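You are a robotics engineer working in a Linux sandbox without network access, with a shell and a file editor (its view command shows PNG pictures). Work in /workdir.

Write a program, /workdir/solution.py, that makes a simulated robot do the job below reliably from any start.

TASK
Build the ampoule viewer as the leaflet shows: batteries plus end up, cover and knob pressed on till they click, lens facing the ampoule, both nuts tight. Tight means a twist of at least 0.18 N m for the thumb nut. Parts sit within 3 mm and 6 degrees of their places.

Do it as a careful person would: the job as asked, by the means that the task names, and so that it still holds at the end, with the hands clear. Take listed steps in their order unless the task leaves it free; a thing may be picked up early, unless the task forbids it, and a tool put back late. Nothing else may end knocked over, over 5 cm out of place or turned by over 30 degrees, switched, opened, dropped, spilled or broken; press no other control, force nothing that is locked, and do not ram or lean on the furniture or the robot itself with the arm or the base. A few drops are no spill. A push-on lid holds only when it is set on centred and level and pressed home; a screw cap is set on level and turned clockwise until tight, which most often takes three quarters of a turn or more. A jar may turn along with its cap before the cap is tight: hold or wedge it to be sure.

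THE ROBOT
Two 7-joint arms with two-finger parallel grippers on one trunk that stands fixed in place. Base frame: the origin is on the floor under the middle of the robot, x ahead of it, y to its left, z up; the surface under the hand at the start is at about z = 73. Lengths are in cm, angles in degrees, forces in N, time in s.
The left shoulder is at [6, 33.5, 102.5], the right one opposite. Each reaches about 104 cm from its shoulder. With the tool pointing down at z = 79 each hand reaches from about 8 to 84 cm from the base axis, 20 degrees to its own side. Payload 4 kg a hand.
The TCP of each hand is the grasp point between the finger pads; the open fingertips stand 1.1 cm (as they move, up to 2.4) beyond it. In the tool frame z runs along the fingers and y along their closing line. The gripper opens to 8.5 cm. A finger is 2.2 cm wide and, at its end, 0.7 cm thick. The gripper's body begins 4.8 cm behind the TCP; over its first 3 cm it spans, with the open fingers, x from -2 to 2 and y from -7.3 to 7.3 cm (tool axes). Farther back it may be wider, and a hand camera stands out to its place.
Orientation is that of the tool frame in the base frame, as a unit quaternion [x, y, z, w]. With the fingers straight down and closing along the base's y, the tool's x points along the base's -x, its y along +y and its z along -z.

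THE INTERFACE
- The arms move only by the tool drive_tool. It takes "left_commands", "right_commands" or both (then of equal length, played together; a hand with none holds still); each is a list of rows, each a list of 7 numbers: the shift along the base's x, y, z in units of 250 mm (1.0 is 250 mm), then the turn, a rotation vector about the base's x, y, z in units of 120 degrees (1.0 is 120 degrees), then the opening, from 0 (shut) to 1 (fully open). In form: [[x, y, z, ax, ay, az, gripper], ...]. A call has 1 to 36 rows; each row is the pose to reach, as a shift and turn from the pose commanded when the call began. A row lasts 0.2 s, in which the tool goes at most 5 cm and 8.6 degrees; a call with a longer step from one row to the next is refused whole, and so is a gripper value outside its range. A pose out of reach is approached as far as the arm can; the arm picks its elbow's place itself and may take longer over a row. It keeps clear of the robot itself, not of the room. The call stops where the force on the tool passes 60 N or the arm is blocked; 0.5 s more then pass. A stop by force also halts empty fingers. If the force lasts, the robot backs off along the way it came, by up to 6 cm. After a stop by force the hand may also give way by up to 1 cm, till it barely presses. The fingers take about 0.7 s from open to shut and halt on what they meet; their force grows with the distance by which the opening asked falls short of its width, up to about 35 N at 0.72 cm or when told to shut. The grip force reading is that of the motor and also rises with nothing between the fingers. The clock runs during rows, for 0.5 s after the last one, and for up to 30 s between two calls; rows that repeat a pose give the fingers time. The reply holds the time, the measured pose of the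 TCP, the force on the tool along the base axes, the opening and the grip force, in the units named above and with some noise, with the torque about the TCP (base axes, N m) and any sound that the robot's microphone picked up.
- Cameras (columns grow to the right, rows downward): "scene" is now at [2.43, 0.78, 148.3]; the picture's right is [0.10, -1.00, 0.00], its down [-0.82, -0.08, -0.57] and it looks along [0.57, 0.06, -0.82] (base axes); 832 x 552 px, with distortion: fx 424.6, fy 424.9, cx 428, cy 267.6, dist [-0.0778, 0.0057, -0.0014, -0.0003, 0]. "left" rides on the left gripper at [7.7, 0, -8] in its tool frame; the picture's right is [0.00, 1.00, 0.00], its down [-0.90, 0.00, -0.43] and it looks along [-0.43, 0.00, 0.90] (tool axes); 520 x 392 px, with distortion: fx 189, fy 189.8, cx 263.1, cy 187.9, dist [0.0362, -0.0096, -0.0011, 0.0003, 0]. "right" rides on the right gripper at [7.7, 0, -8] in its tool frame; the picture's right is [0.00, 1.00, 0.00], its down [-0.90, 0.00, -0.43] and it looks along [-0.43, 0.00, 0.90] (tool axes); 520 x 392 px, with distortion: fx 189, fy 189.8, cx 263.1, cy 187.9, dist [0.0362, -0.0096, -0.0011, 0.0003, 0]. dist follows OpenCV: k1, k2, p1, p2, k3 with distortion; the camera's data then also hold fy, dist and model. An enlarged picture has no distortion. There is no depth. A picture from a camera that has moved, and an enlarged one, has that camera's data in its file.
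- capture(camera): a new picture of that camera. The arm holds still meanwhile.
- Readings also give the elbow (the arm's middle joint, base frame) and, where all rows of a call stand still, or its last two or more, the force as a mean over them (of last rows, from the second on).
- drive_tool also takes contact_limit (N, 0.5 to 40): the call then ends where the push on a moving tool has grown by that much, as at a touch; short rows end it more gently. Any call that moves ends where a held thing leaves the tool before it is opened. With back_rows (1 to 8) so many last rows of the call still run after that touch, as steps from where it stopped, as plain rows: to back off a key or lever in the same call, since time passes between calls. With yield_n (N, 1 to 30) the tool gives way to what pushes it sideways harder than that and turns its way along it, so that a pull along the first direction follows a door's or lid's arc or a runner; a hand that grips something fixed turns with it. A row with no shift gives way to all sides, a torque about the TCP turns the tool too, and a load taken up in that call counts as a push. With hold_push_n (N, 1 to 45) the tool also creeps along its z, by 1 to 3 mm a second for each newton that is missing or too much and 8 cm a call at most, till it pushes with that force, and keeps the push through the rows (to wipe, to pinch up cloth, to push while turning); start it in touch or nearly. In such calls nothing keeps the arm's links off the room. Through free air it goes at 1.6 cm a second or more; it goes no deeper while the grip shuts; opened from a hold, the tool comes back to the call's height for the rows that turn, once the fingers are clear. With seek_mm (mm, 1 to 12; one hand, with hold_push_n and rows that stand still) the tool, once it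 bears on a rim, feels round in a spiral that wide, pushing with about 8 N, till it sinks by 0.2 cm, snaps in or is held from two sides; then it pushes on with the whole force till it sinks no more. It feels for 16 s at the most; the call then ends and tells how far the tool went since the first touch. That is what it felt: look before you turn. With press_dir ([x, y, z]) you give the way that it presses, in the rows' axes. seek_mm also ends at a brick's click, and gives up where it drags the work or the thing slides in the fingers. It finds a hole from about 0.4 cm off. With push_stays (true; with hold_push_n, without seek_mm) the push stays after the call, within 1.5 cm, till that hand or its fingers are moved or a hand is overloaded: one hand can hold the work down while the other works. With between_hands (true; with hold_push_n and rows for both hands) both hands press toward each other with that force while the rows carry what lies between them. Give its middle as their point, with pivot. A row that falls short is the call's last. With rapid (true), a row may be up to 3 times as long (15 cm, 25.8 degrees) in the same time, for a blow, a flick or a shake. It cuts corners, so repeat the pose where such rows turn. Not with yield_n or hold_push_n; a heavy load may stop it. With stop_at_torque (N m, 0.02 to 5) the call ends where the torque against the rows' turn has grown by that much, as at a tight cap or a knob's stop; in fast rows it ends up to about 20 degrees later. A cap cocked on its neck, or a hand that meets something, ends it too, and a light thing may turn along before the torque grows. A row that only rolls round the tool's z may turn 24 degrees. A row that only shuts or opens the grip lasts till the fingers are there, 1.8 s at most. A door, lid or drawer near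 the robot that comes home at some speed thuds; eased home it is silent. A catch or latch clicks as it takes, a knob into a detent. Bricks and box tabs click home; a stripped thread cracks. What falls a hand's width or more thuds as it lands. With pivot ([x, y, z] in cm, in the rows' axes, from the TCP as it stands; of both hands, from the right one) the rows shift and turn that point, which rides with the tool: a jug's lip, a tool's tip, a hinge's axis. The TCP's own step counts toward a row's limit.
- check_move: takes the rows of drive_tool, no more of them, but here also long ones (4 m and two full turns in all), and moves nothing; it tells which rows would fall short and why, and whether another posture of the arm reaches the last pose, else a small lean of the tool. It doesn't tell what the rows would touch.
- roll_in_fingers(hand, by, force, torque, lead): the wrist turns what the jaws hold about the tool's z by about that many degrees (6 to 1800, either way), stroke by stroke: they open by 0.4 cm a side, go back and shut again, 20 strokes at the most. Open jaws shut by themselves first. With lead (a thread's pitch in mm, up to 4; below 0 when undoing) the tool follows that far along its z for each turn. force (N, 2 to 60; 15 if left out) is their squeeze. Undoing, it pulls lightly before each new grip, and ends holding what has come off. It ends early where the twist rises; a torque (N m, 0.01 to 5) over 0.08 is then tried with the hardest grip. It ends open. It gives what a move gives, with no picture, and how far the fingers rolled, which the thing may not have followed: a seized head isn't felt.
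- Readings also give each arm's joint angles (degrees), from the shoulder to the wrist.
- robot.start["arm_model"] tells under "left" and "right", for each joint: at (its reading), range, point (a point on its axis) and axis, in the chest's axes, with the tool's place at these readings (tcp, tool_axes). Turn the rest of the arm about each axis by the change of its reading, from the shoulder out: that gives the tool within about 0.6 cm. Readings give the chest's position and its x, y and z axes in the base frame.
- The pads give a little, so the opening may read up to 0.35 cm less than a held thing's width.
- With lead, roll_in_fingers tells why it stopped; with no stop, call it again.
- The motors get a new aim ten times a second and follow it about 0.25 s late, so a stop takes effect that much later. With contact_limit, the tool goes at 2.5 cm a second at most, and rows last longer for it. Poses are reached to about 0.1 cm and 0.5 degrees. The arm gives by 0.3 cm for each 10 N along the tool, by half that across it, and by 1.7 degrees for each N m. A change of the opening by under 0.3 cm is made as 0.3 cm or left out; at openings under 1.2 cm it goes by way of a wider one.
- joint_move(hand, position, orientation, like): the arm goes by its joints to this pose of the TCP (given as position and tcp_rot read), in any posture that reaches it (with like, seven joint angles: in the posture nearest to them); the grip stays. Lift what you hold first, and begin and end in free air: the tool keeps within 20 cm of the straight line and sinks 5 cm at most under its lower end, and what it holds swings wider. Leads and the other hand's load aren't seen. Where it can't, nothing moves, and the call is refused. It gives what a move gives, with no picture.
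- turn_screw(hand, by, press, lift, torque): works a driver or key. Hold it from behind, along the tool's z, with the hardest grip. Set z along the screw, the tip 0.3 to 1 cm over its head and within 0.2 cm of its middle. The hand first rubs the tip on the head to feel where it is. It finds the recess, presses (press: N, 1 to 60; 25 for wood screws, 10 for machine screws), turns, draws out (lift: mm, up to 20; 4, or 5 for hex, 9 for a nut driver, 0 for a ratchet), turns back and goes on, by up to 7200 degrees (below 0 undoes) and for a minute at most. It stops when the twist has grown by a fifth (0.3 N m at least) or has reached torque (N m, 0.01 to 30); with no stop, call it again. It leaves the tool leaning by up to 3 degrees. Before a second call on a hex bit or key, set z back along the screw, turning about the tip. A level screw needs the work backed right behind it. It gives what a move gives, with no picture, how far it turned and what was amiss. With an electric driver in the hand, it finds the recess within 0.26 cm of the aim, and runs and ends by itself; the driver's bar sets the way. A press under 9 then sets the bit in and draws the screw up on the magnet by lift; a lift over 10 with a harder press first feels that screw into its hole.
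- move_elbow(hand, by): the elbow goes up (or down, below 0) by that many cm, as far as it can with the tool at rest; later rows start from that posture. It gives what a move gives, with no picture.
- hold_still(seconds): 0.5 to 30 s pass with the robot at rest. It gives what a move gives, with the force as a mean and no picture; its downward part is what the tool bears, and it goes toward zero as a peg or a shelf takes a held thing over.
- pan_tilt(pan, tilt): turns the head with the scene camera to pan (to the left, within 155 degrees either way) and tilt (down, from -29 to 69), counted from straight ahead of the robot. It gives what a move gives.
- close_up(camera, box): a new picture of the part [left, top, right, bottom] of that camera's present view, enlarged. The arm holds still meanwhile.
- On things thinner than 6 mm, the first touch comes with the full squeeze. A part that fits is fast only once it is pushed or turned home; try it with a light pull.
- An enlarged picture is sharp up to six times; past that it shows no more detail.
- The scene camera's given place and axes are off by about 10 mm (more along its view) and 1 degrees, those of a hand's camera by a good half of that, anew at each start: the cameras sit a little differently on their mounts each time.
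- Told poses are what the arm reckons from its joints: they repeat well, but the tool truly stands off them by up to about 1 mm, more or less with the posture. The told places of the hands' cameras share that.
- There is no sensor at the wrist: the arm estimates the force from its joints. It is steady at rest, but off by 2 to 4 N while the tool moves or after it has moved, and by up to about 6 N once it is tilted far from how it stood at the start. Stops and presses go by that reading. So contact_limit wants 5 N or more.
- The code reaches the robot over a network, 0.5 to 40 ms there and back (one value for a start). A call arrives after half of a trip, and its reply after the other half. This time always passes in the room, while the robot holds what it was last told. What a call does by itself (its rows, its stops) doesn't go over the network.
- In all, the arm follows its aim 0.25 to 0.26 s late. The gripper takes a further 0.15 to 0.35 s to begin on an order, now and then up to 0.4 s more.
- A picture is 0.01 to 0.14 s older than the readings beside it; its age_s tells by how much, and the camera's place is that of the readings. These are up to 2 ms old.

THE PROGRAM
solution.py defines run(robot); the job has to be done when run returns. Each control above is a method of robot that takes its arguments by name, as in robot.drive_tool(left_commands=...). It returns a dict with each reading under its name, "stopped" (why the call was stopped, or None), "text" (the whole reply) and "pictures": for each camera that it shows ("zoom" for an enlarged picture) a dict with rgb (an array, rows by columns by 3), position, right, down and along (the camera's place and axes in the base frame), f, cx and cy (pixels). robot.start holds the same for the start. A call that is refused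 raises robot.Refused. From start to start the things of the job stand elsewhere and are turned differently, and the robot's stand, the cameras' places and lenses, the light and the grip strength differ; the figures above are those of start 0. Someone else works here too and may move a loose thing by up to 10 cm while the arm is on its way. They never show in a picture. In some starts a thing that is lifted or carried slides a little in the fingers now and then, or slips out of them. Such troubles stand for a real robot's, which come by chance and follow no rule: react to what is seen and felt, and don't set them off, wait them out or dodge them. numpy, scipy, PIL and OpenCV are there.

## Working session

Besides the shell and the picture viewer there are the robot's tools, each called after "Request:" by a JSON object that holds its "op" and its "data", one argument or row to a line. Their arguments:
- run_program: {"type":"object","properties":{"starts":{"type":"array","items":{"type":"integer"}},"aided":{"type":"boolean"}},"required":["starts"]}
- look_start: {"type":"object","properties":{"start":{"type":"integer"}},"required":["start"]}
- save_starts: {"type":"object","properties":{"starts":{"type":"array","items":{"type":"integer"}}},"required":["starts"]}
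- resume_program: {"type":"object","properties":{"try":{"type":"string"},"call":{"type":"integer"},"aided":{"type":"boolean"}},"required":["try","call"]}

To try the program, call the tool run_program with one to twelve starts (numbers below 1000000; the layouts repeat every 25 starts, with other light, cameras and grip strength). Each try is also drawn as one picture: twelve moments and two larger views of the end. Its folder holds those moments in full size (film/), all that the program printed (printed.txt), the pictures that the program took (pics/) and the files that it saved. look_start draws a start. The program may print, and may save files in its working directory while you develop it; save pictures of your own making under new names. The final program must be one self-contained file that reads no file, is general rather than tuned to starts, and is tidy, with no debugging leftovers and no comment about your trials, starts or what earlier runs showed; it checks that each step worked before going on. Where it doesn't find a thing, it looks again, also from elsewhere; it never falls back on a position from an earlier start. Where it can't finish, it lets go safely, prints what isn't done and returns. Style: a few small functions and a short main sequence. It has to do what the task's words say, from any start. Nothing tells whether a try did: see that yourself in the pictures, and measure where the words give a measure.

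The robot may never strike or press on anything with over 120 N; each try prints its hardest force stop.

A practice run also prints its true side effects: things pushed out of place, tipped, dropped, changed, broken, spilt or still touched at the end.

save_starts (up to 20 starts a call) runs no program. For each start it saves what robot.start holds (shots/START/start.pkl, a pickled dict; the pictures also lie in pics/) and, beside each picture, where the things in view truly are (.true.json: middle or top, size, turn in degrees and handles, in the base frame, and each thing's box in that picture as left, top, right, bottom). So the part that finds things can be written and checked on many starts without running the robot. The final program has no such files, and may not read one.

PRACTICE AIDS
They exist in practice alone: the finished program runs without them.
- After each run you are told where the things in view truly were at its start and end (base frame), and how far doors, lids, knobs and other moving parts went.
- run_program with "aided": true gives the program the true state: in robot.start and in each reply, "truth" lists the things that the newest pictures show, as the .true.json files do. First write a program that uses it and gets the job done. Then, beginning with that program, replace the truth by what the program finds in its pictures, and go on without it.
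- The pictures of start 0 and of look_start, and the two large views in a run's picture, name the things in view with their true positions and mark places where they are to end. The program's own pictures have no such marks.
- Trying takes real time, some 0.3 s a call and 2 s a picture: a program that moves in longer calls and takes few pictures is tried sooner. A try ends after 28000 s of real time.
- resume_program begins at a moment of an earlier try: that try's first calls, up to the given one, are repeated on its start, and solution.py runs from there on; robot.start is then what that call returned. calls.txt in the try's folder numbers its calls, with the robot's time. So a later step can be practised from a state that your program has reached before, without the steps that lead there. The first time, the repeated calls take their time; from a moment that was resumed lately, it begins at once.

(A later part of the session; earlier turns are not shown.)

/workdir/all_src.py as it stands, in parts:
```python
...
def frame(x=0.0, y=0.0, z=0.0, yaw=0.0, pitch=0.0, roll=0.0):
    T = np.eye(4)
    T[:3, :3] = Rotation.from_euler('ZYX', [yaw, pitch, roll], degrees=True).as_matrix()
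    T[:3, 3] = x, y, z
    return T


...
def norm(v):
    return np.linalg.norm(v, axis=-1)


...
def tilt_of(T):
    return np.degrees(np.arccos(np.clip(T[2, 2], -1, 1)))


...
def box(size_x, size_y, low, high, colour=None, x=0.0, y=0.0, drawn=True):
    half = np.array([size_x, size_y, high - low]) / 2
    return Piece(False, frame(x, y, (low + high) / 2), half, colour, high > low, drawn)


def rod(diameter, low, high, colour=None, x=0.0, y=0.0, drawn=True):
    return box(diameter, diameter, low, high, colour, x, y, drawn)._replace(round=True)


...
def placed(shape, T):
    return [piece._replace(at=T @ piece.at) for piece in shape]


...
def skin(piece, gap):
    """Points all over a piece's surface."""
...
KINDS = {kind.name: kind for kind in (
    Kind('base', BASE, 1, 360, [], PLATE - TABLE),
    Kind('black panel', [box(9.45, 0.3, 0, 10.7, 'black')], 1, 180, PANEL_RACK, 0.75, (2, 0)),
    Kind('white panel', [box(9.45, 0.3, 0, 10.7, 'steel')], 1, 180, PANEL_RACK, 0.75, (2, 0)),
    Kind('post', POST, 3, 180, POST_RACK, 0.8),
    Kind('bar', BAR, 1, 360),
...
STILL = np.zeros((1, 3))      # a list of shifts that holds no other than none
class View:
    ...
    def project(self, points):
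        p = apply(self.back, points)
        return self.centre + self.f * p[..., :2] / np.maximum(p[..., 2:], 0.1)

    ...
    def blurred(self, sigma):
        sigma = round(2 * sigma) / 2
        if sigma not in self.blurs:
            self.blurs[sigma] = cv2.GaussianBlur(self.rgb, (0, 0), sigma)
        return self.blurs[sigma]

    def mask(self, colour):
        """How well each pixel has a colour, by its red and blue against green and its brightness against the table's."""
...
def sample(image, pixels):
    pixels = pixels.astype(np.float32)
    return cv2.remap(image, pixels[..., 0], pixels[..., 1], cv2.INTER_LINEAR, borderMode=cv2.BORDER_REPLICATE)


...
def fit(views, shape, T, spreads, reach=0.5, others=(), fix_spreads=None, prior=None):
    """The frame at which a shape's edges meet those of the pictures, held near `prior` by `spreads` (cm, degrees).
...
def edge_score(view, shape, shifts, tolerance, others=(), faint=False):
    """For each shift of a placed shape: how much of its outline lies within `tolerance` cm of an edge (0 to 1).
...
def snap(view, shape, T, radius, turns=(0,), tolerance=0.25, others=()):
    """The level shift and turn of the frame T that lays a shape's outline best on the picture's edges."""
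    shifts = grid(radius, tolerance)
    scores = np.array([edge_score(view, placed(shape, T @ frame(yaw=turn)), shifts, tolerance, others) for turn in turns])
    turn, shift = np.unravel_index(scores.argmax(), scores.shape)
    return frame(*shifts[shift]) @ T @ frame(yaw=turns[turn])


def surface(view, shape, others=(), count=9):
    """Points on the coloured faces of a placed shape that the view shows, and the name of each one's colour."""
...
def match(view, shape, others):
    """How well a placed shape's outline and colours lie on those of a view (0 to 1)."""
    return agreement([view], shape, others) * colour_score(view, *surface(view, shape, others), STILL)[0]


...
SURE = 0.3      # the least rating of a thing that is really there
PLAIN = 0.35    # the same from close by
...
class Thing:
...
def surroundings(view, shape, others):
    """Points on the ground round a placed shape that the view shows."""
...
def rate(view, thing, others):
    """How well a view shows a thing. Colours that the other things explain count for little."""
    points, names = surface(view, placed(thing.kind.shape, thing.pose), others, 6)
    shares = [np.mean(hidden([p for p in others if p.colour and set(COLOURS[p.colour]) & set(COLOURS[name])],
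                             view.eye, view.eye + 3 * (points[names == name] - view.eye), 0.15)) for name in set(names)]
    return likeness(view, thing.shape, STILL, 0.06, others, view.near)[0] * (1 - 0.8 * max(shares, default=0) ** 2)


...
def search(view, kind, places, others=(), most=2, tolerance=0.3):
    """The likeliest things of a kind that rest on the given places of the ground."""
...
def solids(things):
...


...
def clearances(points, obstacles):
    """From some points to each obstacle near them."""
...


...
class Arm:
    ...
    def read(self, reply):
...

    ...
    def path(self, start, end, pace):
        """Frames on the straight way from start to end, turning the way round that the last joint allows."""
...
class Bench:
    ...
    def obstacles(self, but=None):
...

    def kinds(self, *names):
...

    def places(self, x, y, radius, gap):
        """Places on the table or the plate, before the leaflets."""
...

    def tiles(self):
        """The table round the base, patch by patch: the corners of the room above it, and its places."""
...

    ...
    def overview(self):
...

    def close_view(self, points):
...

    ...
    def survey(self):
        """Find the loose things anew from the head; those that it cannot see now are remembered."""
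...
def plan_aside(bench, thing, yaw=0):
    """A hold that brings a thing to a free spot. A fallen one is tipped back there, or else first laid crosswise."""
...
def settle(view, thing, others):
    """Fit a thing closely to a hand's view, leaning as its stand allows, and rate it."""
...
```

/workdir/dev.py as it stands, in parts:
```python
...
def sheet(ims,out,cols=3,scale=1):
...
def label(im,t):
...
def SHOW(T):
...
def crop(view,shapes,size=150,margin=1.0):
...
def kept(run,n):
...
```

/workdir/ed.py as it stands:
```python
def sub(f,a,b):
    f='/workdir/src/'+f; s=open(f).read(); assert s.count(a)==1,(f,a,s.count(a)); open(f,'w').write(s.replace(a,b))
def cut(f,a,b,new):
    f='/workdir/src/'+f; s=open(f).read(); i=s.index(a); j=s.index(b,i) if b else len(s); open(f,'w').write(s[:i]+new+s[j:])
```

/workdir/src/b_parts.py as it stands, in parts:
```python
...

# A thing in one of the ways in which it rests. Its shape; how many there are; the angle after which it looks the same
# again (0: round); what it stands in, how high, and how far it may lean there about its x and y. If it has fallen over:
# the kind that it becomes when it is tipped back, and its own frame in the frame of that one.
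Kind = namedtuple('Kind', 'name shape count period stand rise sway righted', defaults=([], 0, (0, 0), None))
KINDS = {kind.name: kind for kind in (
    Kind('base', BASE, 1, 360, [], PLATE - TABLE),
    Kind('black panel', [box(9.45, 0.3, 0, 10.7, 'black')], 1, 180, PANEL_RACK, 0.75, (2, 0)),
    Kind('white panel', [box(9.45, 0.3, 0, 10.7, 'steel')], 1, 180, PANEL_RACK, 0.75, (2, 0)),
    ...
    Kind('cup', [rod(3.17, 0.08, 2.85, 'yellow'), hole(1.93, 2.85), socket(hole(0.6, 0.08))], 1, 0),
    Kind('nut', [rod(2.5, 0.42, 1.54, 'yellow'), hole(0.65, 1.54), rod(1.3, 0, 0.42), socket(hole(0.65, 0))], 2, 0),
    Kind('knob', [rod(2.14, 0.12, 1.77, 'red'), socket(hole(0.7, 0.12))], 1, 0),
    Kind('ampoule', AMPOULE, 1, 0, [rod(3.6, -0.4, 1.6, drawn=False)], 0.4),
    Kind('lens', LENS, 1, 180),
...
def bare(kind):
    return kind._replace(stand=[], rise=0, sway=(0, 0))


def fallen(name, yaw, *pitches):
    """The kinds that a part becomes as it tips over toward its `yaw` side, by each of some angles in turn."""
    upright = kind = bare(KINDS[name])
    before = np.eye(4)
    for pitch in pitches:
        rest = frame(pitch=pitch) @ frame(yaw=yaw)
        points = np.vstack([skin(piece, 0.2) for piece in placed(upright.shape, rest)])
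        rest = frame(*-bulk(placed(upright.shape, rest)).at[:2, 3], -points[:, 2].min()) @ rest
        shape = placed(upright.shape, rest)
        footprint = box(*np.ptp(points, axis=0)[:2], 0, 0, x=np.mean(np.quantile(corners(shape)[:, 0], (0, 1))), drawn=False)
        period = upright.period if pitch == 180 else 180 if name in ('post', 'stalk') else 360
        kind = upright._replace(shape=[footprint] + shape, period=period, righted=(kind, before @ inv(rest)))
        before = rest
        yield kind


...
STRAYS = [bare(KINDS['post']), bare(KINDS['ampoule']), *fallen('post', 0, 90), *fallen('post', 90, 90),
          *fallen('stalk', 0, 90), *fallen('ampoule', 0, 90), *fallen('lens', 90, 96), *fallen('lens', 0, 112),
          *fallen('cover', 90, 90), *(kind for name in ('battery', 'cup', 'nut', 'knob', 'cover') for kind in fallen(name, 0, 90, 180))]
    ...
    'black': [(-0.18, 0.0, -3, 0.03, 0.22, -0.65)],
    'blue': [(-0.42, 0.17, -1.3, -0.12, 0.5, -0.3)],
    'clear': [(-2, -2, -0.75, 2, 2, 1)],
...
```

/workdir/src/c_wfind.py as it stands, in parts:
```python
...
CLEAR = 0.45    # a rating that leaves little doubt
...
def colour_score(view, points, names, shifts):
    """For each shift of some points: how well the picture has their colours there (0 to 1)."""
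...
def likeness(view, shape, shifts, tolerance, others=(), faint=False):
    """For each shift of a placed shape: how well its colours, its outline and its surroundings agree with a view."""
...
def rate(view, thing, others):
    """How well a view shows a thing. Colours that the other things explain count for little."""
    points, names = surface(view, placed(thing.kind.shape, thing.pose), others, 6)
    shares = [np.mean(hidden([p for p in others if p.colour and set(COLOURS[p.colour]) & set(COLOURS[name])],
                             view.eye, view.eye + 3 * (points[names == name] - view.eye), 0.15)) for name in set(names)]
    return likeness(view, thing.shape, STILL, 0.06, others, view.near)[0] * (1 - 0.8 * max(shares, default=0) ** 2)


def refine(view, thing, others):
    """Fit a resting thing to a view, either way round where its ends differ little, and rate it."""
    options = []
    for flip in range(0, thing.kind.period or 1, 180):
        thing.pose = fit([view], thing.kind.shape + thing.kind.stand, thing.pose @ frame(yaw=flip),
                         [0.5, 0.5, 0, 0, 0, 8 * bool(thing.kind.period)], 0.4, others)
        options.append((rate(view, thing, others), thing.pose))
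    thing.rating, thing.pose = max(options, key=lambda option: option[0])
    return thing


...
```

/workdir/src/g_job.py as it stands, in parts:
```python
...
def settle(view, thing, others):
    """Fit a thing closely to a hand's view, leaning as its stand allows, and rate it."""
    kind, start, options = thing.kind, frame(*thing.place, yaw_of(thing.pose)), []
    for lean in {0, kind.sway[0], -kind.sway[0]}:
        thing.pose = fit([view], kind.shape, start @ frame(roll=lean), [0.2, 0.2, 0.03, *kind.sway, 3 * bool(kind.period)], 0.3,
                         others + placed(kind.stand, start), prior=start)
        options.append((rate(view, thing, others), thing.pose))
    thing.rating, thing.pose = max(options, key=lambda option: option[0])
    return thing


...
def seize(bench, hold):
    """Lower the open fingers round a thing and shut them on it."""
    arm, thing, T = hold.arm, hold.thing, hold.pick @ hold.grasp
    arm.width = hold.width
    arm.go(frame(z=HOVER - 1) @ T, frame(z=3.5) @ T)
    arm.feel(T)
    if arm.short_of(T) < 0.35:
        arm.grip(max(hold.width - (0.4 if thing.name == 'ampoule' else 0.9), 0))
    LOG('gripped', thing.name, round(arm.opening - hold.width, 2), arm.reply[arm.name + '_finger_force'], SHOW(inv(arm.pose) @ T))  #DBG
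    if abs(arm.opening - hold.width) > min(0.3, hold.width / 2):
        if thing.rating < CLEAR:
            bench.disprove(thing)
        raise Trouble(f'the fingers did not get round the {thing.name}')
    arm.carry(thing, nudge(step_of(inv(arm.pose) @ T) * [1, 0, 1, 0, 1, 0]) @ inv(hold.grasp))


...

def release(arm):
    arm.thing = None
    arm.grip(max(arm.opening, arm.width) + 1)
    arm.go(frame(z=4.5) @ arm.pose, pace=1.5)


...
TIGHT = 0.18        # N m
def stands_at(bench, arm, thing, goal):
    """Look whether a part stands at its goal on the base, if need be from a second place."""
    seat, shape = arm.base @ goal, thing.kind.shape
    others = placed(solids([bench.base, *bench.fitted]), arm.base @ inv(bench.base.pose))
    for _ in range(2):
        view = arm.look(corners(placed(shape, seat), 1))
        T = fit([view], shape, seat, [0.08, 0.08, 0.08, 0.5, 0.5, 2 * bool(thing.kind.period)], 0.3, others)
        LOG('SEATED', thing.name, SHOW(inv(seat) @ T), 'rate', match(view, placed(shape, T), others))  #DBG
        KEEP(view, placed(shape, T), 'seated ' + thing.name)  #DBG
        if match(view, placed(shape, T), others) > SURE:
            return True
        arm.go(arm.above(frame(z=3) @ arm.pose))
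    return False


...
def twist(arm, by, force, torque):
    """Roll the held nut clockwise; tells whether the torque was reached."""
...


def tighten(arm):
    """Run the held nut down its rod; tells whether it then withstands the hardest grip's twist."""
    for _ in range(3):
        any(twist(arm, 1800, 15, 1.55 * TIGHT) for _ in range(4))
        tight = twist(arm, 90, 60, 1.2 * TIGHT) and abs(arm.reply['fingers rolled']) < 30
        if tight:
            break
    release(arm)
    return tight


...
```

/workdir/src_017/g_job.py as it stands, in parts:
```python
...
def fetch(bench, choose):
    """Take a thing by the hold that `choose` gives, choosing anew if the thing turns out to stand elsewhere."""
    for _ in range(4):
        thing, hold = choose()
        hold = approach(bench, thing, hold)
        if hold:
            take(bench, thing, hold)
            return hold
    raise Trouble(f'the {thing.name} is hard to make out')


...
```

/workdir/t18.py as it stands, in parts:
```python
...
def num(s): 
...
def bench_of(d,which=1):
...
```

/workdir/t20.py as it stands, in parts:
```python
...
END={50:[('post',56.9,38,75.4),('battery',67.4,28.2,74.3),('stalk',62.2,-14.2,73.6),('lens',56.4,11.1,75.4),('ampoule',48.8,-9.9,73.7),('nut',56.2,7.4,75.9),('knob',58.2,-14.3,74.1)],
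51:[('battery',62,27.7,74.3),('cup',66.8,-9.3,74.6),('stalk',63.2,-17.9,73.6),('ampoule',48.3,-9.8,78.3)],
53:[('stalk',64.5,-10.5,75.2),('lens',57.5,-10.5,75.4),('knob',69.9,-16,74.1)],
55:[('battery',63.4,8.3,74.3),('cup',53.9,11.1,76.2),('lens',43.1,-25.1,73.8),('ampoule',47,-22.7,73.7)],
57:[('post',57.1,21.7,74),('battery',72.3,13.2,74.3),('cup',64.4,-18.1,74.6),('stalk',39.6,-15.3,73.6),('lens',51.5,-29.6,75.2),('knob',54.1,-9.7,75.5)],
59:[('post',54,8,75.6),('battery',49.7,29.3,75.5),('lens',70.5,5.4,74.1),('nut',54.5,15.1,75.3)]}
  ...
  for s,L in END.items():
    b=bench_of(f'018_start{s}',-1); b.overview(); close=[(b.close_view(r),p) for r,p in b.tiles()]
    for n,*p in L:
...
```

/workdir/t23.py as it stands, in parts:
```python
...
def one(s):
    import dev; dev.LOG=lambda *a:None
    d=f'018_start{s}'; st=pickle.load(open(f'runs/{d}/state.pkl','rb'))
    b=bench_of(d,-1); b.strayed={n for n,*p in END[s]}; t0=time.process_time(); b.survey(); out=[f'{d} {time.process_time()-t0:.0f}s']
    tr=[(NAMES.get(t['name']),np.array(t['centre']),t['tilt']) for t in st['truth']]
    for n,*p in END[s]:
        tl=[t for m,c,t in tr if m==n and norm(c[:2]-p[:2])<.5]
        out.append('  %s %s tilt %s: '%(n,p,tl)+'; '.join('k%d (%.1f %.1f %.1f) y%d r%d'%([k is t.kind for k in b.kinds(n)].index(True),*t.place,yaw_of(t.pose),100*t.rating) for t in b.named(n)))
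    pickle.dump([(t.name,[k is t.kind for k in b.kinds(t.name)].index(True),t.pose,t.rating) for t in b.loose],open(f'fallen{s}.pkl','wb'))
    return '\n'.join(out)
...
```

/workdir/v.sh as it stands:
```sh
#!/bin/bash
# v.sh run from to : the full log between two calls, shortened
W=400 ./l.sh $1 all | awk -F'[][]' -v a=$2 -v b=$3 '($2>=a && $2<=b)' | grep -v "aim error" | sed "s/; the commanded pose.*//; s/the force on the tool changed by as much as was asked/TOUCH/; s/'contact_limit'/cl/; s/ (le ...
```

```bash
cd /workdir && export OMP_NUM_THREADS=1 && python3 - <<'E'
from ed import *
cut('g_job.py',"    for _ in range(3):\n        any(twist","    release(arm)\n    return tight","""    for _ in range(4):
        any(twist(arm, 1800, 15, 1.55 * TIGHT) for _ in range(4))
        if tight := twist(arm, 90, 60, 1.2 * TIGHT):
            break
""")
sub('g_job.py',"if match(view, placed(shape, T), others) > SURE:","if match(view, placed(shape, T), others) > PLAIN:")
E
W=200 ./v.sh 019_start61 168 196 | grep -v survey; sed -i "s/t\['tilt'\]/t.get('tilt')/" t23.py; time python3 t23.py
```

```text
[168]  l {cl: 8} 4r t 344.7 [49.73, 14.84, 81.65] F [-0.6, 1.4, -0.9] w 2.57 27.1 j7 30.2 
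[169]  l {cl: 8} 11r t 347.4 [49.74, 14.82, 80.7] F [-1.0, -1.0, 1.7] w 2.57 27.0 j7 29.7 stopped in row 11: TOUCH
[169] stopped battery (0.01 0.01 -0.02 | 0.1 -0.2 0.2)
[170]  l  4r t 349.1 [49.74, 14.82, 80.7] F [-0.7, -1.0, 1.3] w 3.56 0.1 j7 29.7 
[171]  l  5r t 350.7 [49.69, 14.8, 85.19] F [-0.3, -0.3, -0.5] w 3.56 0.3 j7 32.9 
[172] SEATED battery (0.07 0.00 -0.16 | -0.0 0.5 -0.0) rate 0.877
[172] plan knob right cost 1.867 w 2.16 (64.26 -16.29 76.02 | 90.0 -0.0 -180.0) (49.80 -1.80 77.91 | 120.0 -0.0 180.0)
[173]  l  23r t 356.4 [25.93, 69.92, 103.95] F [0.5, -1.0, -0.3] w 3.56 0.2 j7 105.9 
[174]  r  26r t 362.2 [64.28, -16.38, 82.15] F [0.0, -0.9, 0.2] w 3.7 0.0 j7 88.4 
[175] inspect knob (64.26 -16.29 73.00 | 0.0 0.0 0.0) -> (64.40 -16.29 73.01 | 0.0 -0.0 -0.0) 0.893 [0:0.89 0:0.89]
[176]  r  4r t 363.9 [64.39, -16.44, 79.62] F [0.5, 0.1, 0.8] w 3.7 0.0 j7 88.8 
[177]  r {cl: 8} 8r t 366.0 [64.37, -16.4, 76.06] F [0.6, -0.1, 0.3] w 3.7 0.1 j7 89.6 
[178]  r  4r t 368.0 [64.38, -16.4, 76.06] F [0.6, -0.1, 0.2] w 1.29 0.1 j7 89.6 
[178] gripped knob -0.87 0.1 (-0.02 0.01 -0.05 | 0.3 0.2 0.0)
[178] TROUBLE the fingers did not get round the knob
[180]  r  27r t 373.9 [25.98, -70.11, 104.06] F [-0.6, 0.1, 0.1] w 1.29 0.0 j7 147.5 
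[187] plan knob right cost 1.866 w 2.16 (61.84 -25.25 76.02 | 75.0 0.0 -180.0) (49.80 -1.80 77.91 | 120.0 -0.0 180.0)
[188]  r  23r t 399.2 [61.83, -25.43, 82.15] F [0.8, -0.2, 0.2] w 3.7 0.0 j7 85.8 
[189] inspect knob (61.84 -25.25 73.00 | 0.0 0.0 -0.0) -> (61.97 -25.26 73.00 | -0.0 0.0 -0.0) 0.877 [0:0.88 0:0.88]
[190]  r  4r t 400.9 [61.95, -25.33, 79.63] F [1.0, 0.4, 0.5] w 3.7 0.1 j7 87.1 
[191]  r {cl: 8} 8r t 403.0 [61.97, -25.42, 76.05] F [0.8, 0.8, 1.8] w 3.7 0.0 j7 87.9 
[192]  r  4r t 404.9 [61.97, -25.42, 76.08] F [1.0, 0.8, 1.9] w 2.15 30.3 j7 87.9 
[192] gripped knob -0.01 30.3 (0.01 -0.02 -0.03 | 0.0 -0.2 -0.0)
[193] hold knob S (0.01 0.03 -0.01 | -0.0 -0.2 0.3) 0.87 0.85 
[194]  r  5r t 406.6 [61.95, -25.43, 79.13] F [0.3, -0.4, 0.4] w 2.15 30.3 j7 88.0 
[195]  r  31r t 413.4 [49.82, -1.95, 83.46] F [-0.6, 0.8, 0.8] w 2.15 30.2 j7 97.7 
[196] hold knob  (0.00 0.00 -0.01 | -0.0 -0.2 -0.1) 0.88 0.84 
018_start50 79s
  post [56.9, 38, 75.4] tilt [84]: k1 (50.5 27.0 73.0) y88 r76; k1 (52.6 34.2 73.0) y114 r62; k3 (53.6 -7.1 73.0) y0 r45
  battery [67.4, 28.2, 74.3] tilt [90]: k0 (35.7 32.2 73.0) y0 r67; k1 (68.1 27.8 73.0) y-31 r30
  stalk [62.2, -14.2, 73.6] tilt [90]: k1 (63.4 20.9 73.0) y14 r59
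  lens [56.4, 11.1, 75.4] tilt [96]: k1 (56.9 11.0 74.6) y5 r58
  ampoule [48.8, -9.9, 73.7] tilt [91]: k2 (69.6 18.4 73.0) y-88 r41
  nut [56.2, 7.4, 75.9] tilt [90]: k0 (75.7 -7.7 73.0) y0 r89; k1 (56.1 7.3 74.6) y-169 r85
  knob [58.2, -14.3, 74.1] tilt [86]: k1 (58.2 -14.2 73.0) y-39 r82
018_start51 47s
  battery [62, 27.7, 74.3] tilt [90]: k0 (37.6 24.0 73.0) y0 r72
  cup [66.8, -9.3, 74.6] tilt [90]: k1 (66.3 -9.1 73.0) y-37 r54
  stalk [63.2, -17.9, 73.6] tilt [90]: k1 (63.1 -18.0 73.0) y24 r88
  ampoule [48.3, -9.8, 78.3] tilt [0]: k1 (48.3 -9.9 74.6) y0 r70
018_start53 41s
  stalk [64.5, -10.5, 75.2] tilt [90]: k1 (64.2 -47.8 73.0) y34 r37
  lens [57.5, -10.5, 75.4] tilt [96]: k1 (58.0 -11.0 74.6) y-41 r85
  knob [69.9, -16, 74.1] tilt [86]: k1 (69.5 -16.0 73.0) y162 r72
018_start55 41s
  battery [63.4, 8.3, 74.3] tilt [90]: k0 (58.6 37.3 73.0) y0 r62
  cup [53.9, 11.1, 76.2] tilt [91]: k1 (53.9 11.2 74.6) y107 r93
  lens [43.1, -25.1, 73.8] tilt [96]: k2 (55.9 -33.0 73.0) y145 r55
  ampoule [47, -22.7, 73.7] tilt [91]: k2 (48.5 -24.4 73.0) y132 r65
018_start57 60s
  post [57.1, 21.7, 74] tilt [90]: k3 (57.3 21.9 73.0) y20 r73; k1 (51.7 15.5 73.0) y121 r70; k1 (48.8 20.2 73.0) y112 r64
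  battery [72.3, 13.2, 74.3] tilt [90]: k0 (40.7 1.0 73.0) y0 r70
  cup [64.4, -18.1, 74.6] tilt [91]: k1 (64.6 -18.0 73.0) y-126 r85
  stalk [39.6, -15.3, 73.6] tilt [90]: k1 (71.2 14.0 73.0) y21 r57
  lens [51.5, -29.6, 75.2] tilt [67]: k2 (51.5 -29.3 73.0) y-58 r55
  knob [54.1, -9.7, 75.5] tilt [0]: k0 (54.2 -9.5 74.6) y0 r99
018_start59 56s
  post [54, 8, 75.6] tilt [90]: k3 (53.9 8.2 74.6) y68 r87; k1 (40.2 23.9 73.0) y79 r72; k1 (41.3 29.5 73.0) y79 r69
  battery [49.7, 29.3, 75.5] tilt [180]: k2 (49.6 29.4 73.0) y0 r82; k0 (44.5 49.1 73.0) y0 r71
  lens [70.5, 5.4, 74.1] tilt [90]: 
  nut [54.5, 15.1, 75.3] tilt [180]: k0 (54.1 15.2 74.6) y0 r93; k0 (69.1 -2.6 73.0) y0 r84
real	2m57.033s
user	5m20.258s
sys	0m3.908s
```

```bash
cd /workdir && export OMP_NUM_THREADS=1 && cat > t29.py <<'E'
"""do stray variants beat the true upright thing in hand views?"""
from t18 import *
import collections
def one(r):
    import dev; dev.LOG=lambda *a:None; dev.KEEP=lambda *a:None
    log=open(f'runs/{r}/log.txt').read(); b=bench_of(r); b.strayed=set(KINDS); out=[]
    for m in re.finditer(r'\[(\d+)\] inspect (\w+) \(.*?\) -> \((.*?)\) (\S+)',log):
        n,name,T=int(m.group(1)),m.group(2),num(m.group(3))
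        if len(b.kinds(name))<2 or float(m.group(4))<.4: continue
        v,_=kept(r,n); t=Thing(KINDS[name],T); others=solids([b.base]); places=b.places(*T[:2,3],2.5,.2)
        R=[max([settle(v,o,others).rating for o in search(v,k,places,others,3,.15)+[t]*(k is t.kind)]+[0]) for k in b.kinds(name)]
        out.append((name,R))
    return out
if __name__=='__main__':
    D=[os.path.basename(d) for d in sorted(glob.glob('runs/019*'))]+['017_start26','017_start29','017_start30','017_start32']
    with mp.Pool(2) as p: A=sum(p.map(one,D),[])
    for name in sorted({n for n,_ in A}):
        R=np.array([r for n,r in A if n==name]); print(name,len(R),'true min/med',R[:,0].min().round(2),np.median(R[:,0]).round(2),'stray max',R[:,1:].max(0).round(2),'least margin',(R[:,:1]-R[:,1:]).min(0).round(2))
E
time python3 t29.py
```

```text
ampoule 10 true min/med 0.61 0.63 stray max [0.73 0.32] least margin [-0.09  0.31]
battery 20 true min/med 0.62 0.69 stray max [0.33 0.51] least margin [0.36 0.18]
cover 11 true min/med 0.9 0.94 stray max [0.51 0.6  0.6 ] least margin [0.41 0.34 0.33]
cup 10 true min/med 0.76 0.81 stray max [0.53 0.85] least margin [ 0.28 -0.02]
knob 11 true min/med 0.84 0.87 stray max [0.72 0.75] least margin [0.18 0.13]
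lens 12 true min/med 0.58 0.82 stray max [0.32 0.64] least margin [0.32 0.21]
nut 28 true min/med 0.72 0.85 stray max [0.6  0.55] least margin [0.26 0.26]
post 30 true min/med 0.61 0.74 stray max [0.79 0.42 0.6 ] least margin [-0.17  0.27  0.14]
stalk 10 true min/med 0.52 0.65 stray max [0.38] least margin [0.16]
real	1m34.893s
user	2m43.597s
sys	0m2.044s
```

```bash
cd /workdir && export OMP_NUM_THREADS=1 && python3 - <<'E'
from ed import *
cut('b_parts.py',"# A thing in one of the ways","KINDS = {","""# A thing in one of the ways in which it rests. Its shape; how many there are; the angle after which it looks the same
# again (0: round); what it stands in, how high, and how far it may lean there about its x; how readily it is believed.
# If it has fallen over: the kind that it becomes when it is tipped back, and its own frame in the frame of that one.
Kind = namedtuple('Kind', 'name shape count period stand rise sway odds righted', defaults=([], 0, 0, 1, None))
""")
s=open('src/b_parts.py').read().replace("0.75, (2, 0))","0.75, 2)"); open('src/b_parts.py','w').write(s)
sub('b_parts.py',"[rod(3.6, -0.4, 1.6, drawn=False)], 0.4)","[rod(3.6, -0.4, 1.6, 'wood', drawn=False)], 0.4)")
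sub('b_parts.py',"return kind._replace(stand=[], rise=0, sway=(0, 0))","return kind._replace(stand=[], rise=0, sway=0, odds=0.75 if kind.stand else kind.odds)")
sub('b_parts.py',"period=period, righted=","period=period, odds=0.88, righted=")
sub('g_job.py',"for lean in {0, kind.sway[0], -kind.sway[0]}:","for lean in {0, kind.sway, -kind.sway}:")
sub('g_job.py',"0.03, *kind.sway, 3 *","0.03, kind.sway, 0, 3 *")
sub('c_wfind.py',"    return likeness(view, thing.shape, STILL, 0.06, others, view.near)[0] * (1 - 0.8 * max(shares, default=0) ** 2)","    odds = thing.kind.odds * (1 - 0.8 * max(shares, default=0) ** 2)\n    return odds * likeness(view, thing.shape, STILL, 0.06, others, view.near)[0]")
E
cat > t30.py <<'E'
from t20 import *
ims=[]
for s,L in END.items():
    b=bench_of(f'018_start{s}',-1); b.strayed=set(KINDS); b.overview(); close=[(b.close_view(r),p) for r,p in b.tiles()]
    for n,*p in L:
        v,pl=min(close,key=lambda c:norm(c[1].mean(0)-p))
        F=[(t,i) for i,k in enumerate(b.kinds(n)) for t in search(v,k,b.places(*p[:2],1.5,.5),solids([b.base]),1)]
        if F:
            t,i=max(F,key=lambda o:o[0].rating); sh=t.shape; txt='k%d r%d'%(i,100*t.rating)
            txt+=' c%d e%d'%(100*colour_score(v,*surface(v,sh,(),6),STILL)[0],100*edge_score(v,sh,STILL,.06)[0])
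        else: sh=placed([box(.02,.02,0,.02)],frame(*p)); txt='none'
        im=crop(v,[placed([box(.02,.02,0,.02)],frame(*p)),sh],260,4.6); ims.append(label(im,f'{s} {n} {txt}'))
sheet(ims,'m1.png',7)
E
python3 t30.py
```

```text
(no output)
```

View /workdir/m1.png

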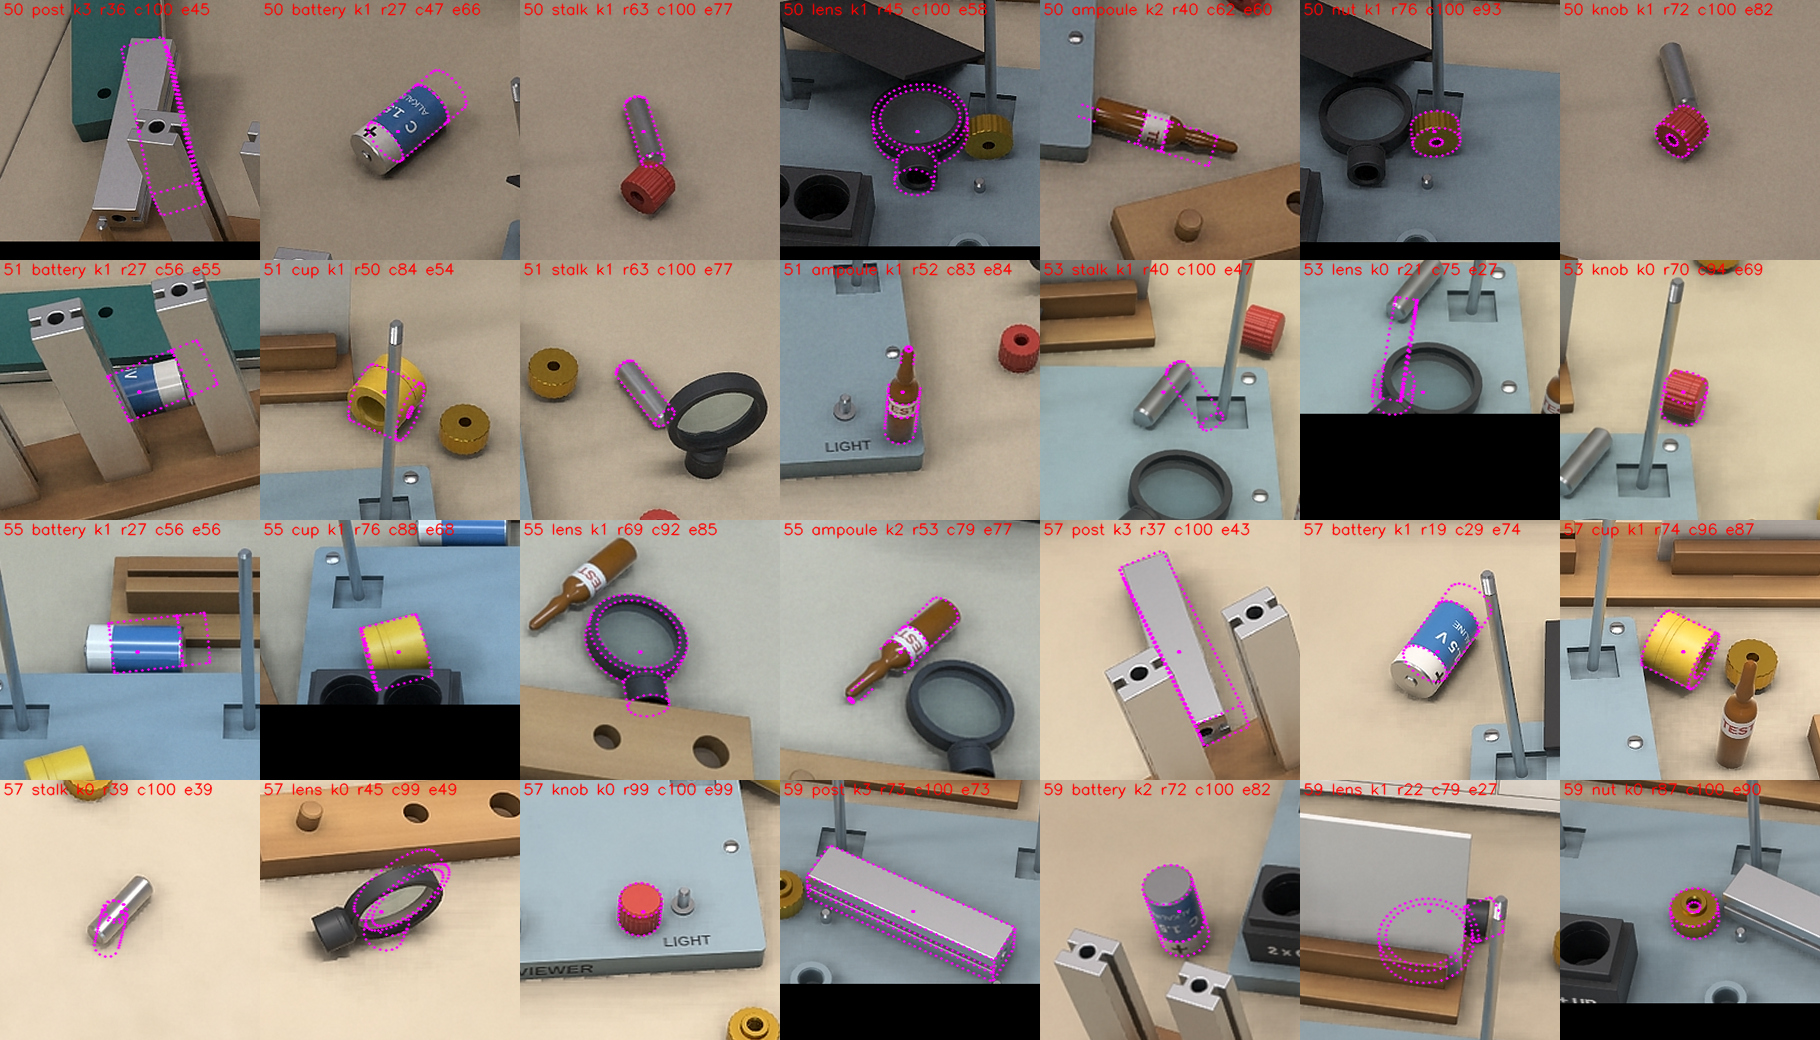

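```bash
cd /workdir && export OMP_NUM_THREADS=1 && python3 - <<'E'
from ed import *
sub('b_parts.py',"        shape = placed(upright.shape, rest)\n","        shape = [p._replace(colour=None) if p.half[2] < 0.05 and pitch < 180 else p for p in placed(upright.shape, rest)]\n")
sub('b_parts.py',"rod(1.3, 0, 0.42)","rod(1.4, 0, 0.42)")
E
time python3 t23.py; cat > t31.py <<'E'
"""righting plans for every fallen kind at random places"""
from t18 import *
import dev
def full(d):
    dev.LOG=lambda *a:None
    b=bench_of(d); k0=b.robot.k; b.survey(); b.robot.k=k0; v=b.overview(); b.overview=lambda:v
    for side in (1,-1):
        a=Arm.__new__(Arm); a.name='left' if side>0 else 'right'; a.side=side; a.shoulder=np.array([6,33.5*side,102.5]); a.thing=None; b.arms.append(a)
    return b
def one(d):
    b=full(d); rng=np.random.default_rng(1); out=[]; keep=list(b.loose)
    for i,k in enumerate(STRAYS):
        if not k.righted: continue
        res=''; t0=time.process_time()
        for _ in range(4):
            b.loose=[t for t in keep if t.name!=k.name]
            while True:
                t=Thing(k,frame(rng.uniform(36,74),rng.uniform(-25,35),73,rng.uniform(0,360)))
                if clearances(np.vstack([skin(p,.5) for p in t.shape]),b.obstacles()).min()>.3: break
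            b.loose.append(t); h=plan_aside(b,t)
            res+='-' if not h else 'R' if tilt_of(h.put)>45 else 'c'
        out.append(f'{k.name}{i}:{res}({time.process_time()-t0:.0f}s)')
    return d+' '+' '.join(out)
if __name__=='__main__':
    with mp.Pool(2) as p: print('\n'.join(p.map(one,sys.argv[1:])))
E
time python3 t31.py 019_start50 019_start53
```

```text
018_start50 69s
  post [56.9, 38, 75.4] tilt [84]: k0 (50.0 26.7 73.8) y99 r69; k0 (50.4 32.9 73.8) y125 r59; k1 (52.6 34.2 73.0) y114 r37
  battery [67.4, 28.2, 74.3] tilt [90]: k0 (35.7 32.2 73.0) y0 r67; k1 (58.2 8.0 74.6) y-162 r52
  stalk [62.2, -14.2, 73.6] tilt [90]: k0 (47.3 -9.0 73.0) y0 r54
  lens [56.4, 11.1, 75.4] tilt [96]: k0 (54.3 10.5 74.6) y110 r50
  ampoule [48.8, -9.9, 73.7] tilt [91]: k2 (69.6 18.4 73.0) y-88 r36
  nut [56.2, 7.4, 75.9] tilt [90]: k0 (75.7 -7.7 73.0) y0 r89
  knob [58.2, -14.3, 74.1] tilt [86]: k1 (58.2 -14.2 73.0) y-39 r72
018_start51 36s
  battery [62, 27.7, 74.3] tilt [90]: k0 (37.6 24.0 73.0) y0 r72
  cup [66.8, -9.3, 74.6] tilt [90]: k1 (66.3 -9.1 73.0) y-37 r47
  stalk [63.2, -17.9, 73.6] tilt [90]: k1 (63.1 -18.0 73.0) y24 r78
  ampoule [48.3, -9.8, 78.3] tilt [0]: k1 (48.3 -9.9 74.6) y0 r53
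018_start53 37s
  stalk [64.5, -10.5, 75.2] tilt [90]: k1 (70.6 -48.0 73.0) y32 r39
  lens [57.5, -10.5, 75.4] tilt [96]: k1 (58.0 -11.0 74.6) y-41 r75
  knob [69.9, -16, 74.1] tilt [86]: k0 (69.6 -16.0 73.0) y0 r70
018_start55 40s
  battery [63.4, 8.3, 74.3] tilt [90]: k0 (58.6 37.3 73.0) y0 r62
  cup [53.9, 11.1, 76.2] tilt [91]: k1 (53.9 11.2 74.6) y107 r82
  lens [43.1, -25.1, 73.8] tilt [96]: k0 (57.9 -23.4 73.0) y155 r54
  ampoule [47, -22.7, 73.7] tilt [91]: k2 (48.5 -24.4 73.0) y132 r57
018_start57 66s
  post [57.1, 21.7, 74] tilt [90]: k3 (57.3 21.9 73.0) y20 r65; k0 (48.0 20.0 73.8) y122 r58; k1 (51.7 15.5 73.0) y121 r53
  battery [72.3, 13.2, 74.3] tilt [90]: k0 (40.7 1.0 73.0) y0 r70
  cup [64.4, -18.1, 74.6] tilt [91]: k1 (64.6 -18.0 73.0) y-126 r75
  stalk [39.6, -15.3, 73.6] tilt [90]: k0 (39.2 -15.8 73.0) y0 r48
  lens [51.5, -29.6, 75.2] tilt [67]: k0 (51.3 -29.8 73.0) y111 r49
  knob [54.1, -9.7, 75.5] tilt [0]: k0 (54.2 -9.5 74.6) y0 r99
018_start59 62s
  post [54, 8, 75.6] tilt [90]: k3 (53.9 8.2 74.6) y68 r78; k0 (40.8 29.1 73.8) y77 r65; k0 (39.7 23.6 73.8) y96 r54
  battery [49.7, 29.3, 75.5] tilt [180]: k2 (49.6 29.4 73.0) y0 r72; k0 (44.5 49.1 73.0) y0 r71
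  lens [70.5, 5.4, 74.1] tilt [90]: 
  nut [54.5, 15.1, 75.3] tilt [180]: k0 (54.1 15.2 74.6) y0 r90; k0 (69.1 -2.6 73.0) y0 r84
019_start50 post2:ccc-(6s) post3:cRcc(2s) stalk4:-cc-(10s) ampoule5:ccc-(4s) lens6:c-cc(2s) lens7:ccRc(0s) cover8:cRcc(1s) battery9:ccc-(2s) battery10:RRRR(1s) cup11:-c--(11s) cup12:RRRR(1s) nut13:cccc(2s) nut14:ccRR(11s) knob15:c-c-(7s) knob16:cRRR(5s) cover17:c-Rc(3s) cover18:ccRc(2s)
019_start53 post2:RcRR(1s) post3:ccRR(1s) stalk4:ccRR(2s) ampoule5:cccc(2s) lens6:RccR(1s) lens7:cccc(0s) cover8:cccc(2s) battery9:ccRc(1s) battery10:RRRR(1s) cup11:cRcc(1s) cup12:RRRR(1s) nut13:-c--(12s) nut14:RRcR(6s) knob15:ccc-(6s) knob16:RRRR(1s) cover17:R-cc(6s) cover18:RRRR(1s)
real	2m51.513s
user	5m5.945s
sys	0m5.099s

real	1m37.656s
user	2m48.389s
sys	0m0.896s
```

```bash
cd /workdir && export OMP_NUM_THREADS=1 && cat > t32.py <<'E'
from t20 import *
ims=[]
for s,n,i in ((50,'battery',1),(55,'battery',1),(57,'battery',1),(57,'stalk',1),(53,'stalk',1),(50,'ampoule',2),(55,'lens',1),(57,'lens',2)):
    p=[p for m,*p in END[s] if m==n][0]
    b=bench_of(f'018_start{s}',-1); b.strayed=set(KINDS); b.overview(); close=[(b.close_view(r),q) for r,q in b.tiles()]
    v,pl=min(close,key=lambda c:norm(c[1].mean(0)-p)); k=b.kinds(n)[i]; P=b.places(*p[:2],2,.25); mid=P.mean(0)
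    E=np.array([edge_score(v,placed(k.shape,frame(*mid,a)),P-mid,.15) for a in range(0,360,5)]); a,j=np.unravel_index(E.argmax(),E.shape)
    t=Thing(k,fit([v],k.shape,frame(*P[j],5*a),[.5,.5,0,0,0,8],.3)); pts,names=surface(v,t.shape,(),6); ring=surroundings(v,t.shape,())
    print(s,n,SHOW(t.pose),'rate %.2f'%rate(v,t,[]),{c:round(float(sample(v.mask(c),v.project(pts[names==c])[None]).mean()),2) for c in set(names)},'edge',edge_score(v,t.shape,STILL,.06),edge_score(v,t.shape,STILL,.3),'ground',colour_score(v,ring,np.full(len(ring),'ground'),STILL),[round(float(x.rating),2) for x in search(v,k,pl,[],5)])
    px=v.project(pts); rgb=sample(v.blurred(1),px[None])[0]; L=np.log((rgb+12)/(v.table+12)); print('   tint',np.quantile(np.c_[L[:,0]-L[:,1],L[:,2]-L[:,1],L.mean(1)],[.1,.5,.9],axis=0).T.round(2).tolist())
    ims.append(label(crop(v,[t.shape],330,1.5),f'{s} {n}'))
sheet(ims,'m1.png',4)
E
python3 t32.py
```

```text
50 battery (68.11 27.78 73.00 | 147.1 -0.0 0.0) rate 0.34 {np.str_('blue'): 0.31} edge [0.821] [0.757] ground [1.] [0.34, 0.07]
   tint [[-0.53, -0.46, -0.28], [0.32, 0.45, 0.49], [-0.8, -0.47, -0.24]]
55 battery (63.61 7.78 73.00 | 89.4 -0.0 -0.0) rate 0.00 {np.str_('blue'): 0.07} edge [0.847] [0.973] ground [1.] [0.19, 0.12, 0.15, 0.18, 0.19]
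   tint [[-0.6, -0.44, -0.17], [0.19, 0.42, 0.5], [-0.74, -0.29, 0.11]]
57 battery (73.09 13.03 73.00 | 152.7 -0.0 -0.0) rate 0.23 {np.str_('blue'): 0.18} edge [0.839] [0.776] ground [1.] [0.19, 0.17, 0.23, 0.13, 0.14]
   tint [[-0.57, -0.55, -0.31], [0.33, 0.46, 0.48], [-0.68, -0.43, -0.41]]
57 stalk (39.40 -15.32 73.00 | -46.5 -0.0 0.0) rate 0.61 {np.str_('pale'): 1.0} edge [0.696] [0.727] ground [1.] [0.46, 0.43, 0.46, 0.36, 0.32]
   tint [[-0.07, -0.03, 0.01], [0.0, 0.08, 0.12], [-0.49, -0.48, 0.17]]
53 stalk (64.42 -10.48 74.60 | -34.7 0.0 0.0) rate 0.76 {np.str_('pale'): 1.0} edge [0.864] [0.659] ground [1.] [0.39, 0.35, 0.29, 0.45, 0.36]
   tint [[-0.09, -0.07, -0.06], [0.11, 0.12, 0.15], [-0.6, -0.49, -0.22]]
50 ampoule (48.18 -11.12 73.00 | 69.9 -0.0 -0.0) rate 0.34 {np.str_('amber'): 0.44} edge [0.634] [0.765] ground [1.] [0.57, 0.21, 0.12, 0.12, 0.08]
   tint [[-0.0, 0.22, 0.35], [-0.48, -0.23, 0.02], [-1.06, -0.66, -0.14]]
55 lens (43.88 -25.04 73.00 | -3.3 0.0 0.0) rate 0.69 {np.str_('black'): 0.78, np.str_('clear'): 1.0} edge [0.851] [0.868] ground [1.] [0.37, 0.29, 0.19, 0.2, 0.16]
   tint [[-0.11, -0.1, 0.15], [-0.18, 0.07, 0.15], [-1.08, -0.46, -0.31]]
57 lens (51.83 -30.21 73.00 | 102.0 -0.0 0.0) rate 0.31 {np.str_('black'): 0.37, np.str_('clear'): 1.0} edge [0.72] [0.866] ground [0.888] [0.49, 0.25, 0.22, 0.27, 0.25]
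   tint [[-0.07, -0.04, 0.01], [-0.01, 0.01, 0.12], [-0.97, -0.29, -0.1]]
```

View /workdir/m1.png

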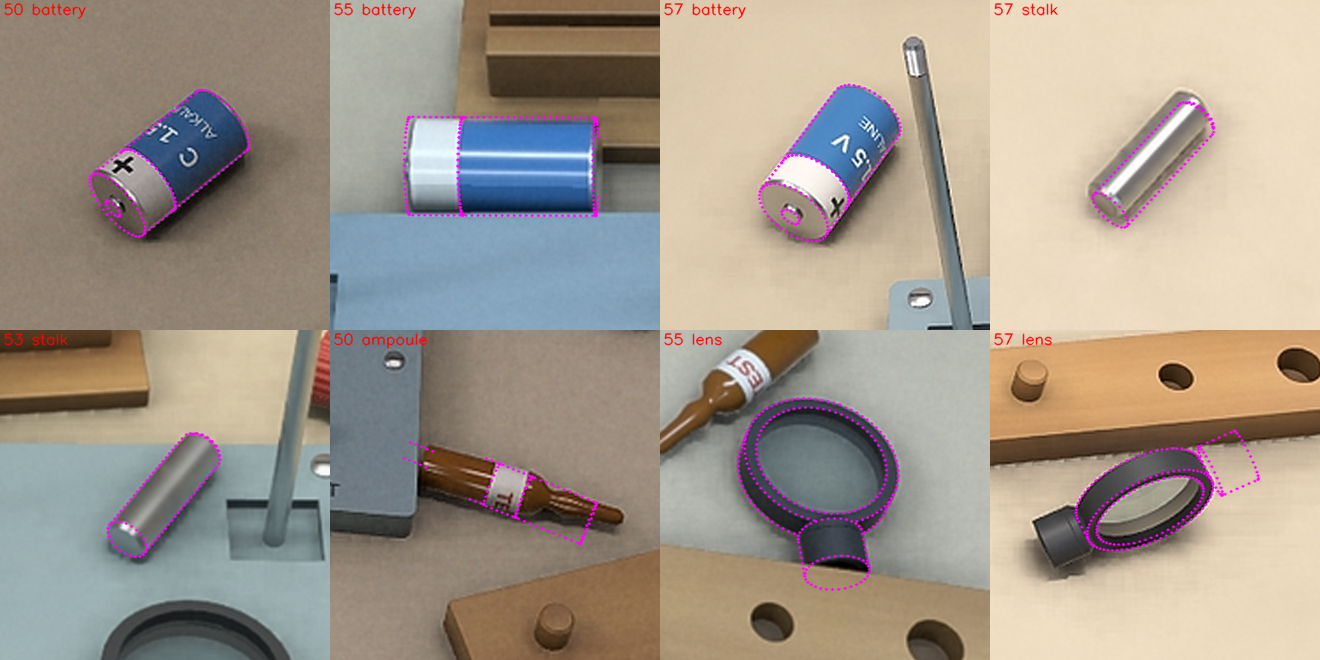

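```bash
cd /workdir && export OMP_NUM_THREADS=1 && python3 - <<'E'
from ed import *
sub('b_parts.py',"'blue': [(-0.42, 0.17, -1.3, -0.12, 0.5, -0.3)],","'blue': [(-0.42, 0.17, -1.3, -0.12, 0.5, -0.3), (-0.62, 0.3, -0.9, -0.3, 0.52, -0.15)],")
E
cat > t33.py <<'E'
from t20 import *
for s,n,i,T in ((50,'battery',1,frame(68.11,27.78,73,147)),(55,'battery',1,frame(63.61,7.78,73,89)),(57,'battery',1,frame(73.09,13.03,73,153)),(57,'stalk',1,frame(39.5,-15.2,73,-46.5)),(53,'stalk',1,frame(64.42,-10.48,74.6,-34.7)),(50,'stalk',1,frame(62.2,-14.2,73,20)),(55,'lens',1,frame(43.88,-25.04,73,-3.3))):
    b=bench_of(f'018_start{s}',-1); b.strayed=set(KINDS); b.overview(); close=[(b.close_view(r),q) for r,q in b.tiles()]; k=b.kinds(n)[i]
    for v,pl in close:
        if norm(pl-T[:3,3]).min()<.6:
            t0=time.process_time(); F=search(v,k,pl,solids([b.base]),25)
            near=pl[norm(pl-T[:3,3])<1]; sc=max(likeness(v,placed(k.shape,frame(*near[0],a)),near-near[0],.3).max() for a in range(0,360,15))
            print(s,n,'%.1fs'%(time.process_time()-t0),'coarse %.2f'%sc,' '.join('%s%d'%('*'*int(norm(x.place-T[:3,3])<1.5),100*x.rating) for x in F))
E
python3 t33.py
```

```text
50 battery 0.6s coarse 0.78 *72 9 23 7
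55 battery 1.2s coarse 0.93 *74 27 22 0 8 19 8 9 0 0 9 6 18 0 7 8
57 battery 1.1s coarse 0.85 *73 18 17 12 18 4 9 0 11 10 14 3 9 0 18
57 battery 0.5s coarse 0.82 *74 18 11
57 stalk 1.1s coarse 0.73 79 36 45 *36 27 15 27 37 16 63 29 34 30 29 16 4 25 35 0 21 20 22 28 0 26
53 stalk 1.0s coarse 0.75 12 35 4 44 34 32 40 25 44 29 32 0 11 22 37 31 11 29 54 39 24 33 *37 27 16
50 stalk 1.1s coarse 0.73 43 40 *44 31 35 41 37 35 33 39 35 34 31 25 33 13 26 21 18 32 21 20 31 32 15
55 lens 1.7s coarse 0.82 *37 28 19 19 16 18 13 15 16 13 10 14 14 16 8 15 9 9 6
```

```bash
cd /workdir && export OMP_NUM_THREADS=1 && python3 - <<'E'
from ed import *
sub('c_wfind.py',"""    options = []
    for flip""","""    options = []
    if thing.kind.righted and thing.kind.period:
        thing.pose = snap(view, thing.kind.shape, thing.pose, 0.72, range(0, thing.kind.period, 8), 0.12, others)
    for flip""")
sub('g_job.py',"        if thing.rating < CLEAR:\n            bench.disprove","        if thing.rating < CLEAR or thing.kind.righted:\n            bench.disprove")
s=open('t33.py').read()
s=s.replace("from t20 import *","from t20 import *\nims=[]")+"            ims+=[label(crop(v,[x.shape],200,2.5),'%d %s %d'%(s,n,100*x.rating)) for x in F if x.rating>.45]\nsheet(ims,'m1.png',9)\n"
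open('t33.py','w').write(s)
E
python3 t33.py
```

```text
50 battery 1.2s coarse 0.78 *72 18 0 8
55 battery 3.3s coarse 0.93 *74 50 28 6 18 18 12 0 0 0 11 11 19 0 12 14
57 battery 3.2s coarse 0.85 *73 20 7 12 *43 14 0 0 23 13 15 17 18 0 19
57 battery 0.9s coarse 0.82 *74 *45 0
57 stalk 2.2s coarse 0.73 78 38 44 *59 33 0 34 0 0 0 15 76 27 0 22 0 37 37 40 36 25 45 63 0 39
53 stalk 2.1s coarse 0.75 24 34 3 42 41 33 *40 34 37 27 28 69 31 32 33 31 15 28 30 33 35 34 *77 21 25
50 stalk 2.4s coarse 0.73 46 33 *63 40 30 36 38 35 33 38 28 38 33 29 31 19 28 16 20 38 23 20 24 29 20
55 lens 5.0s coarse 0.82 *69 27 16 9 10 6 20 13 0 19 9 0 0 0 8 0 9 13 9
```

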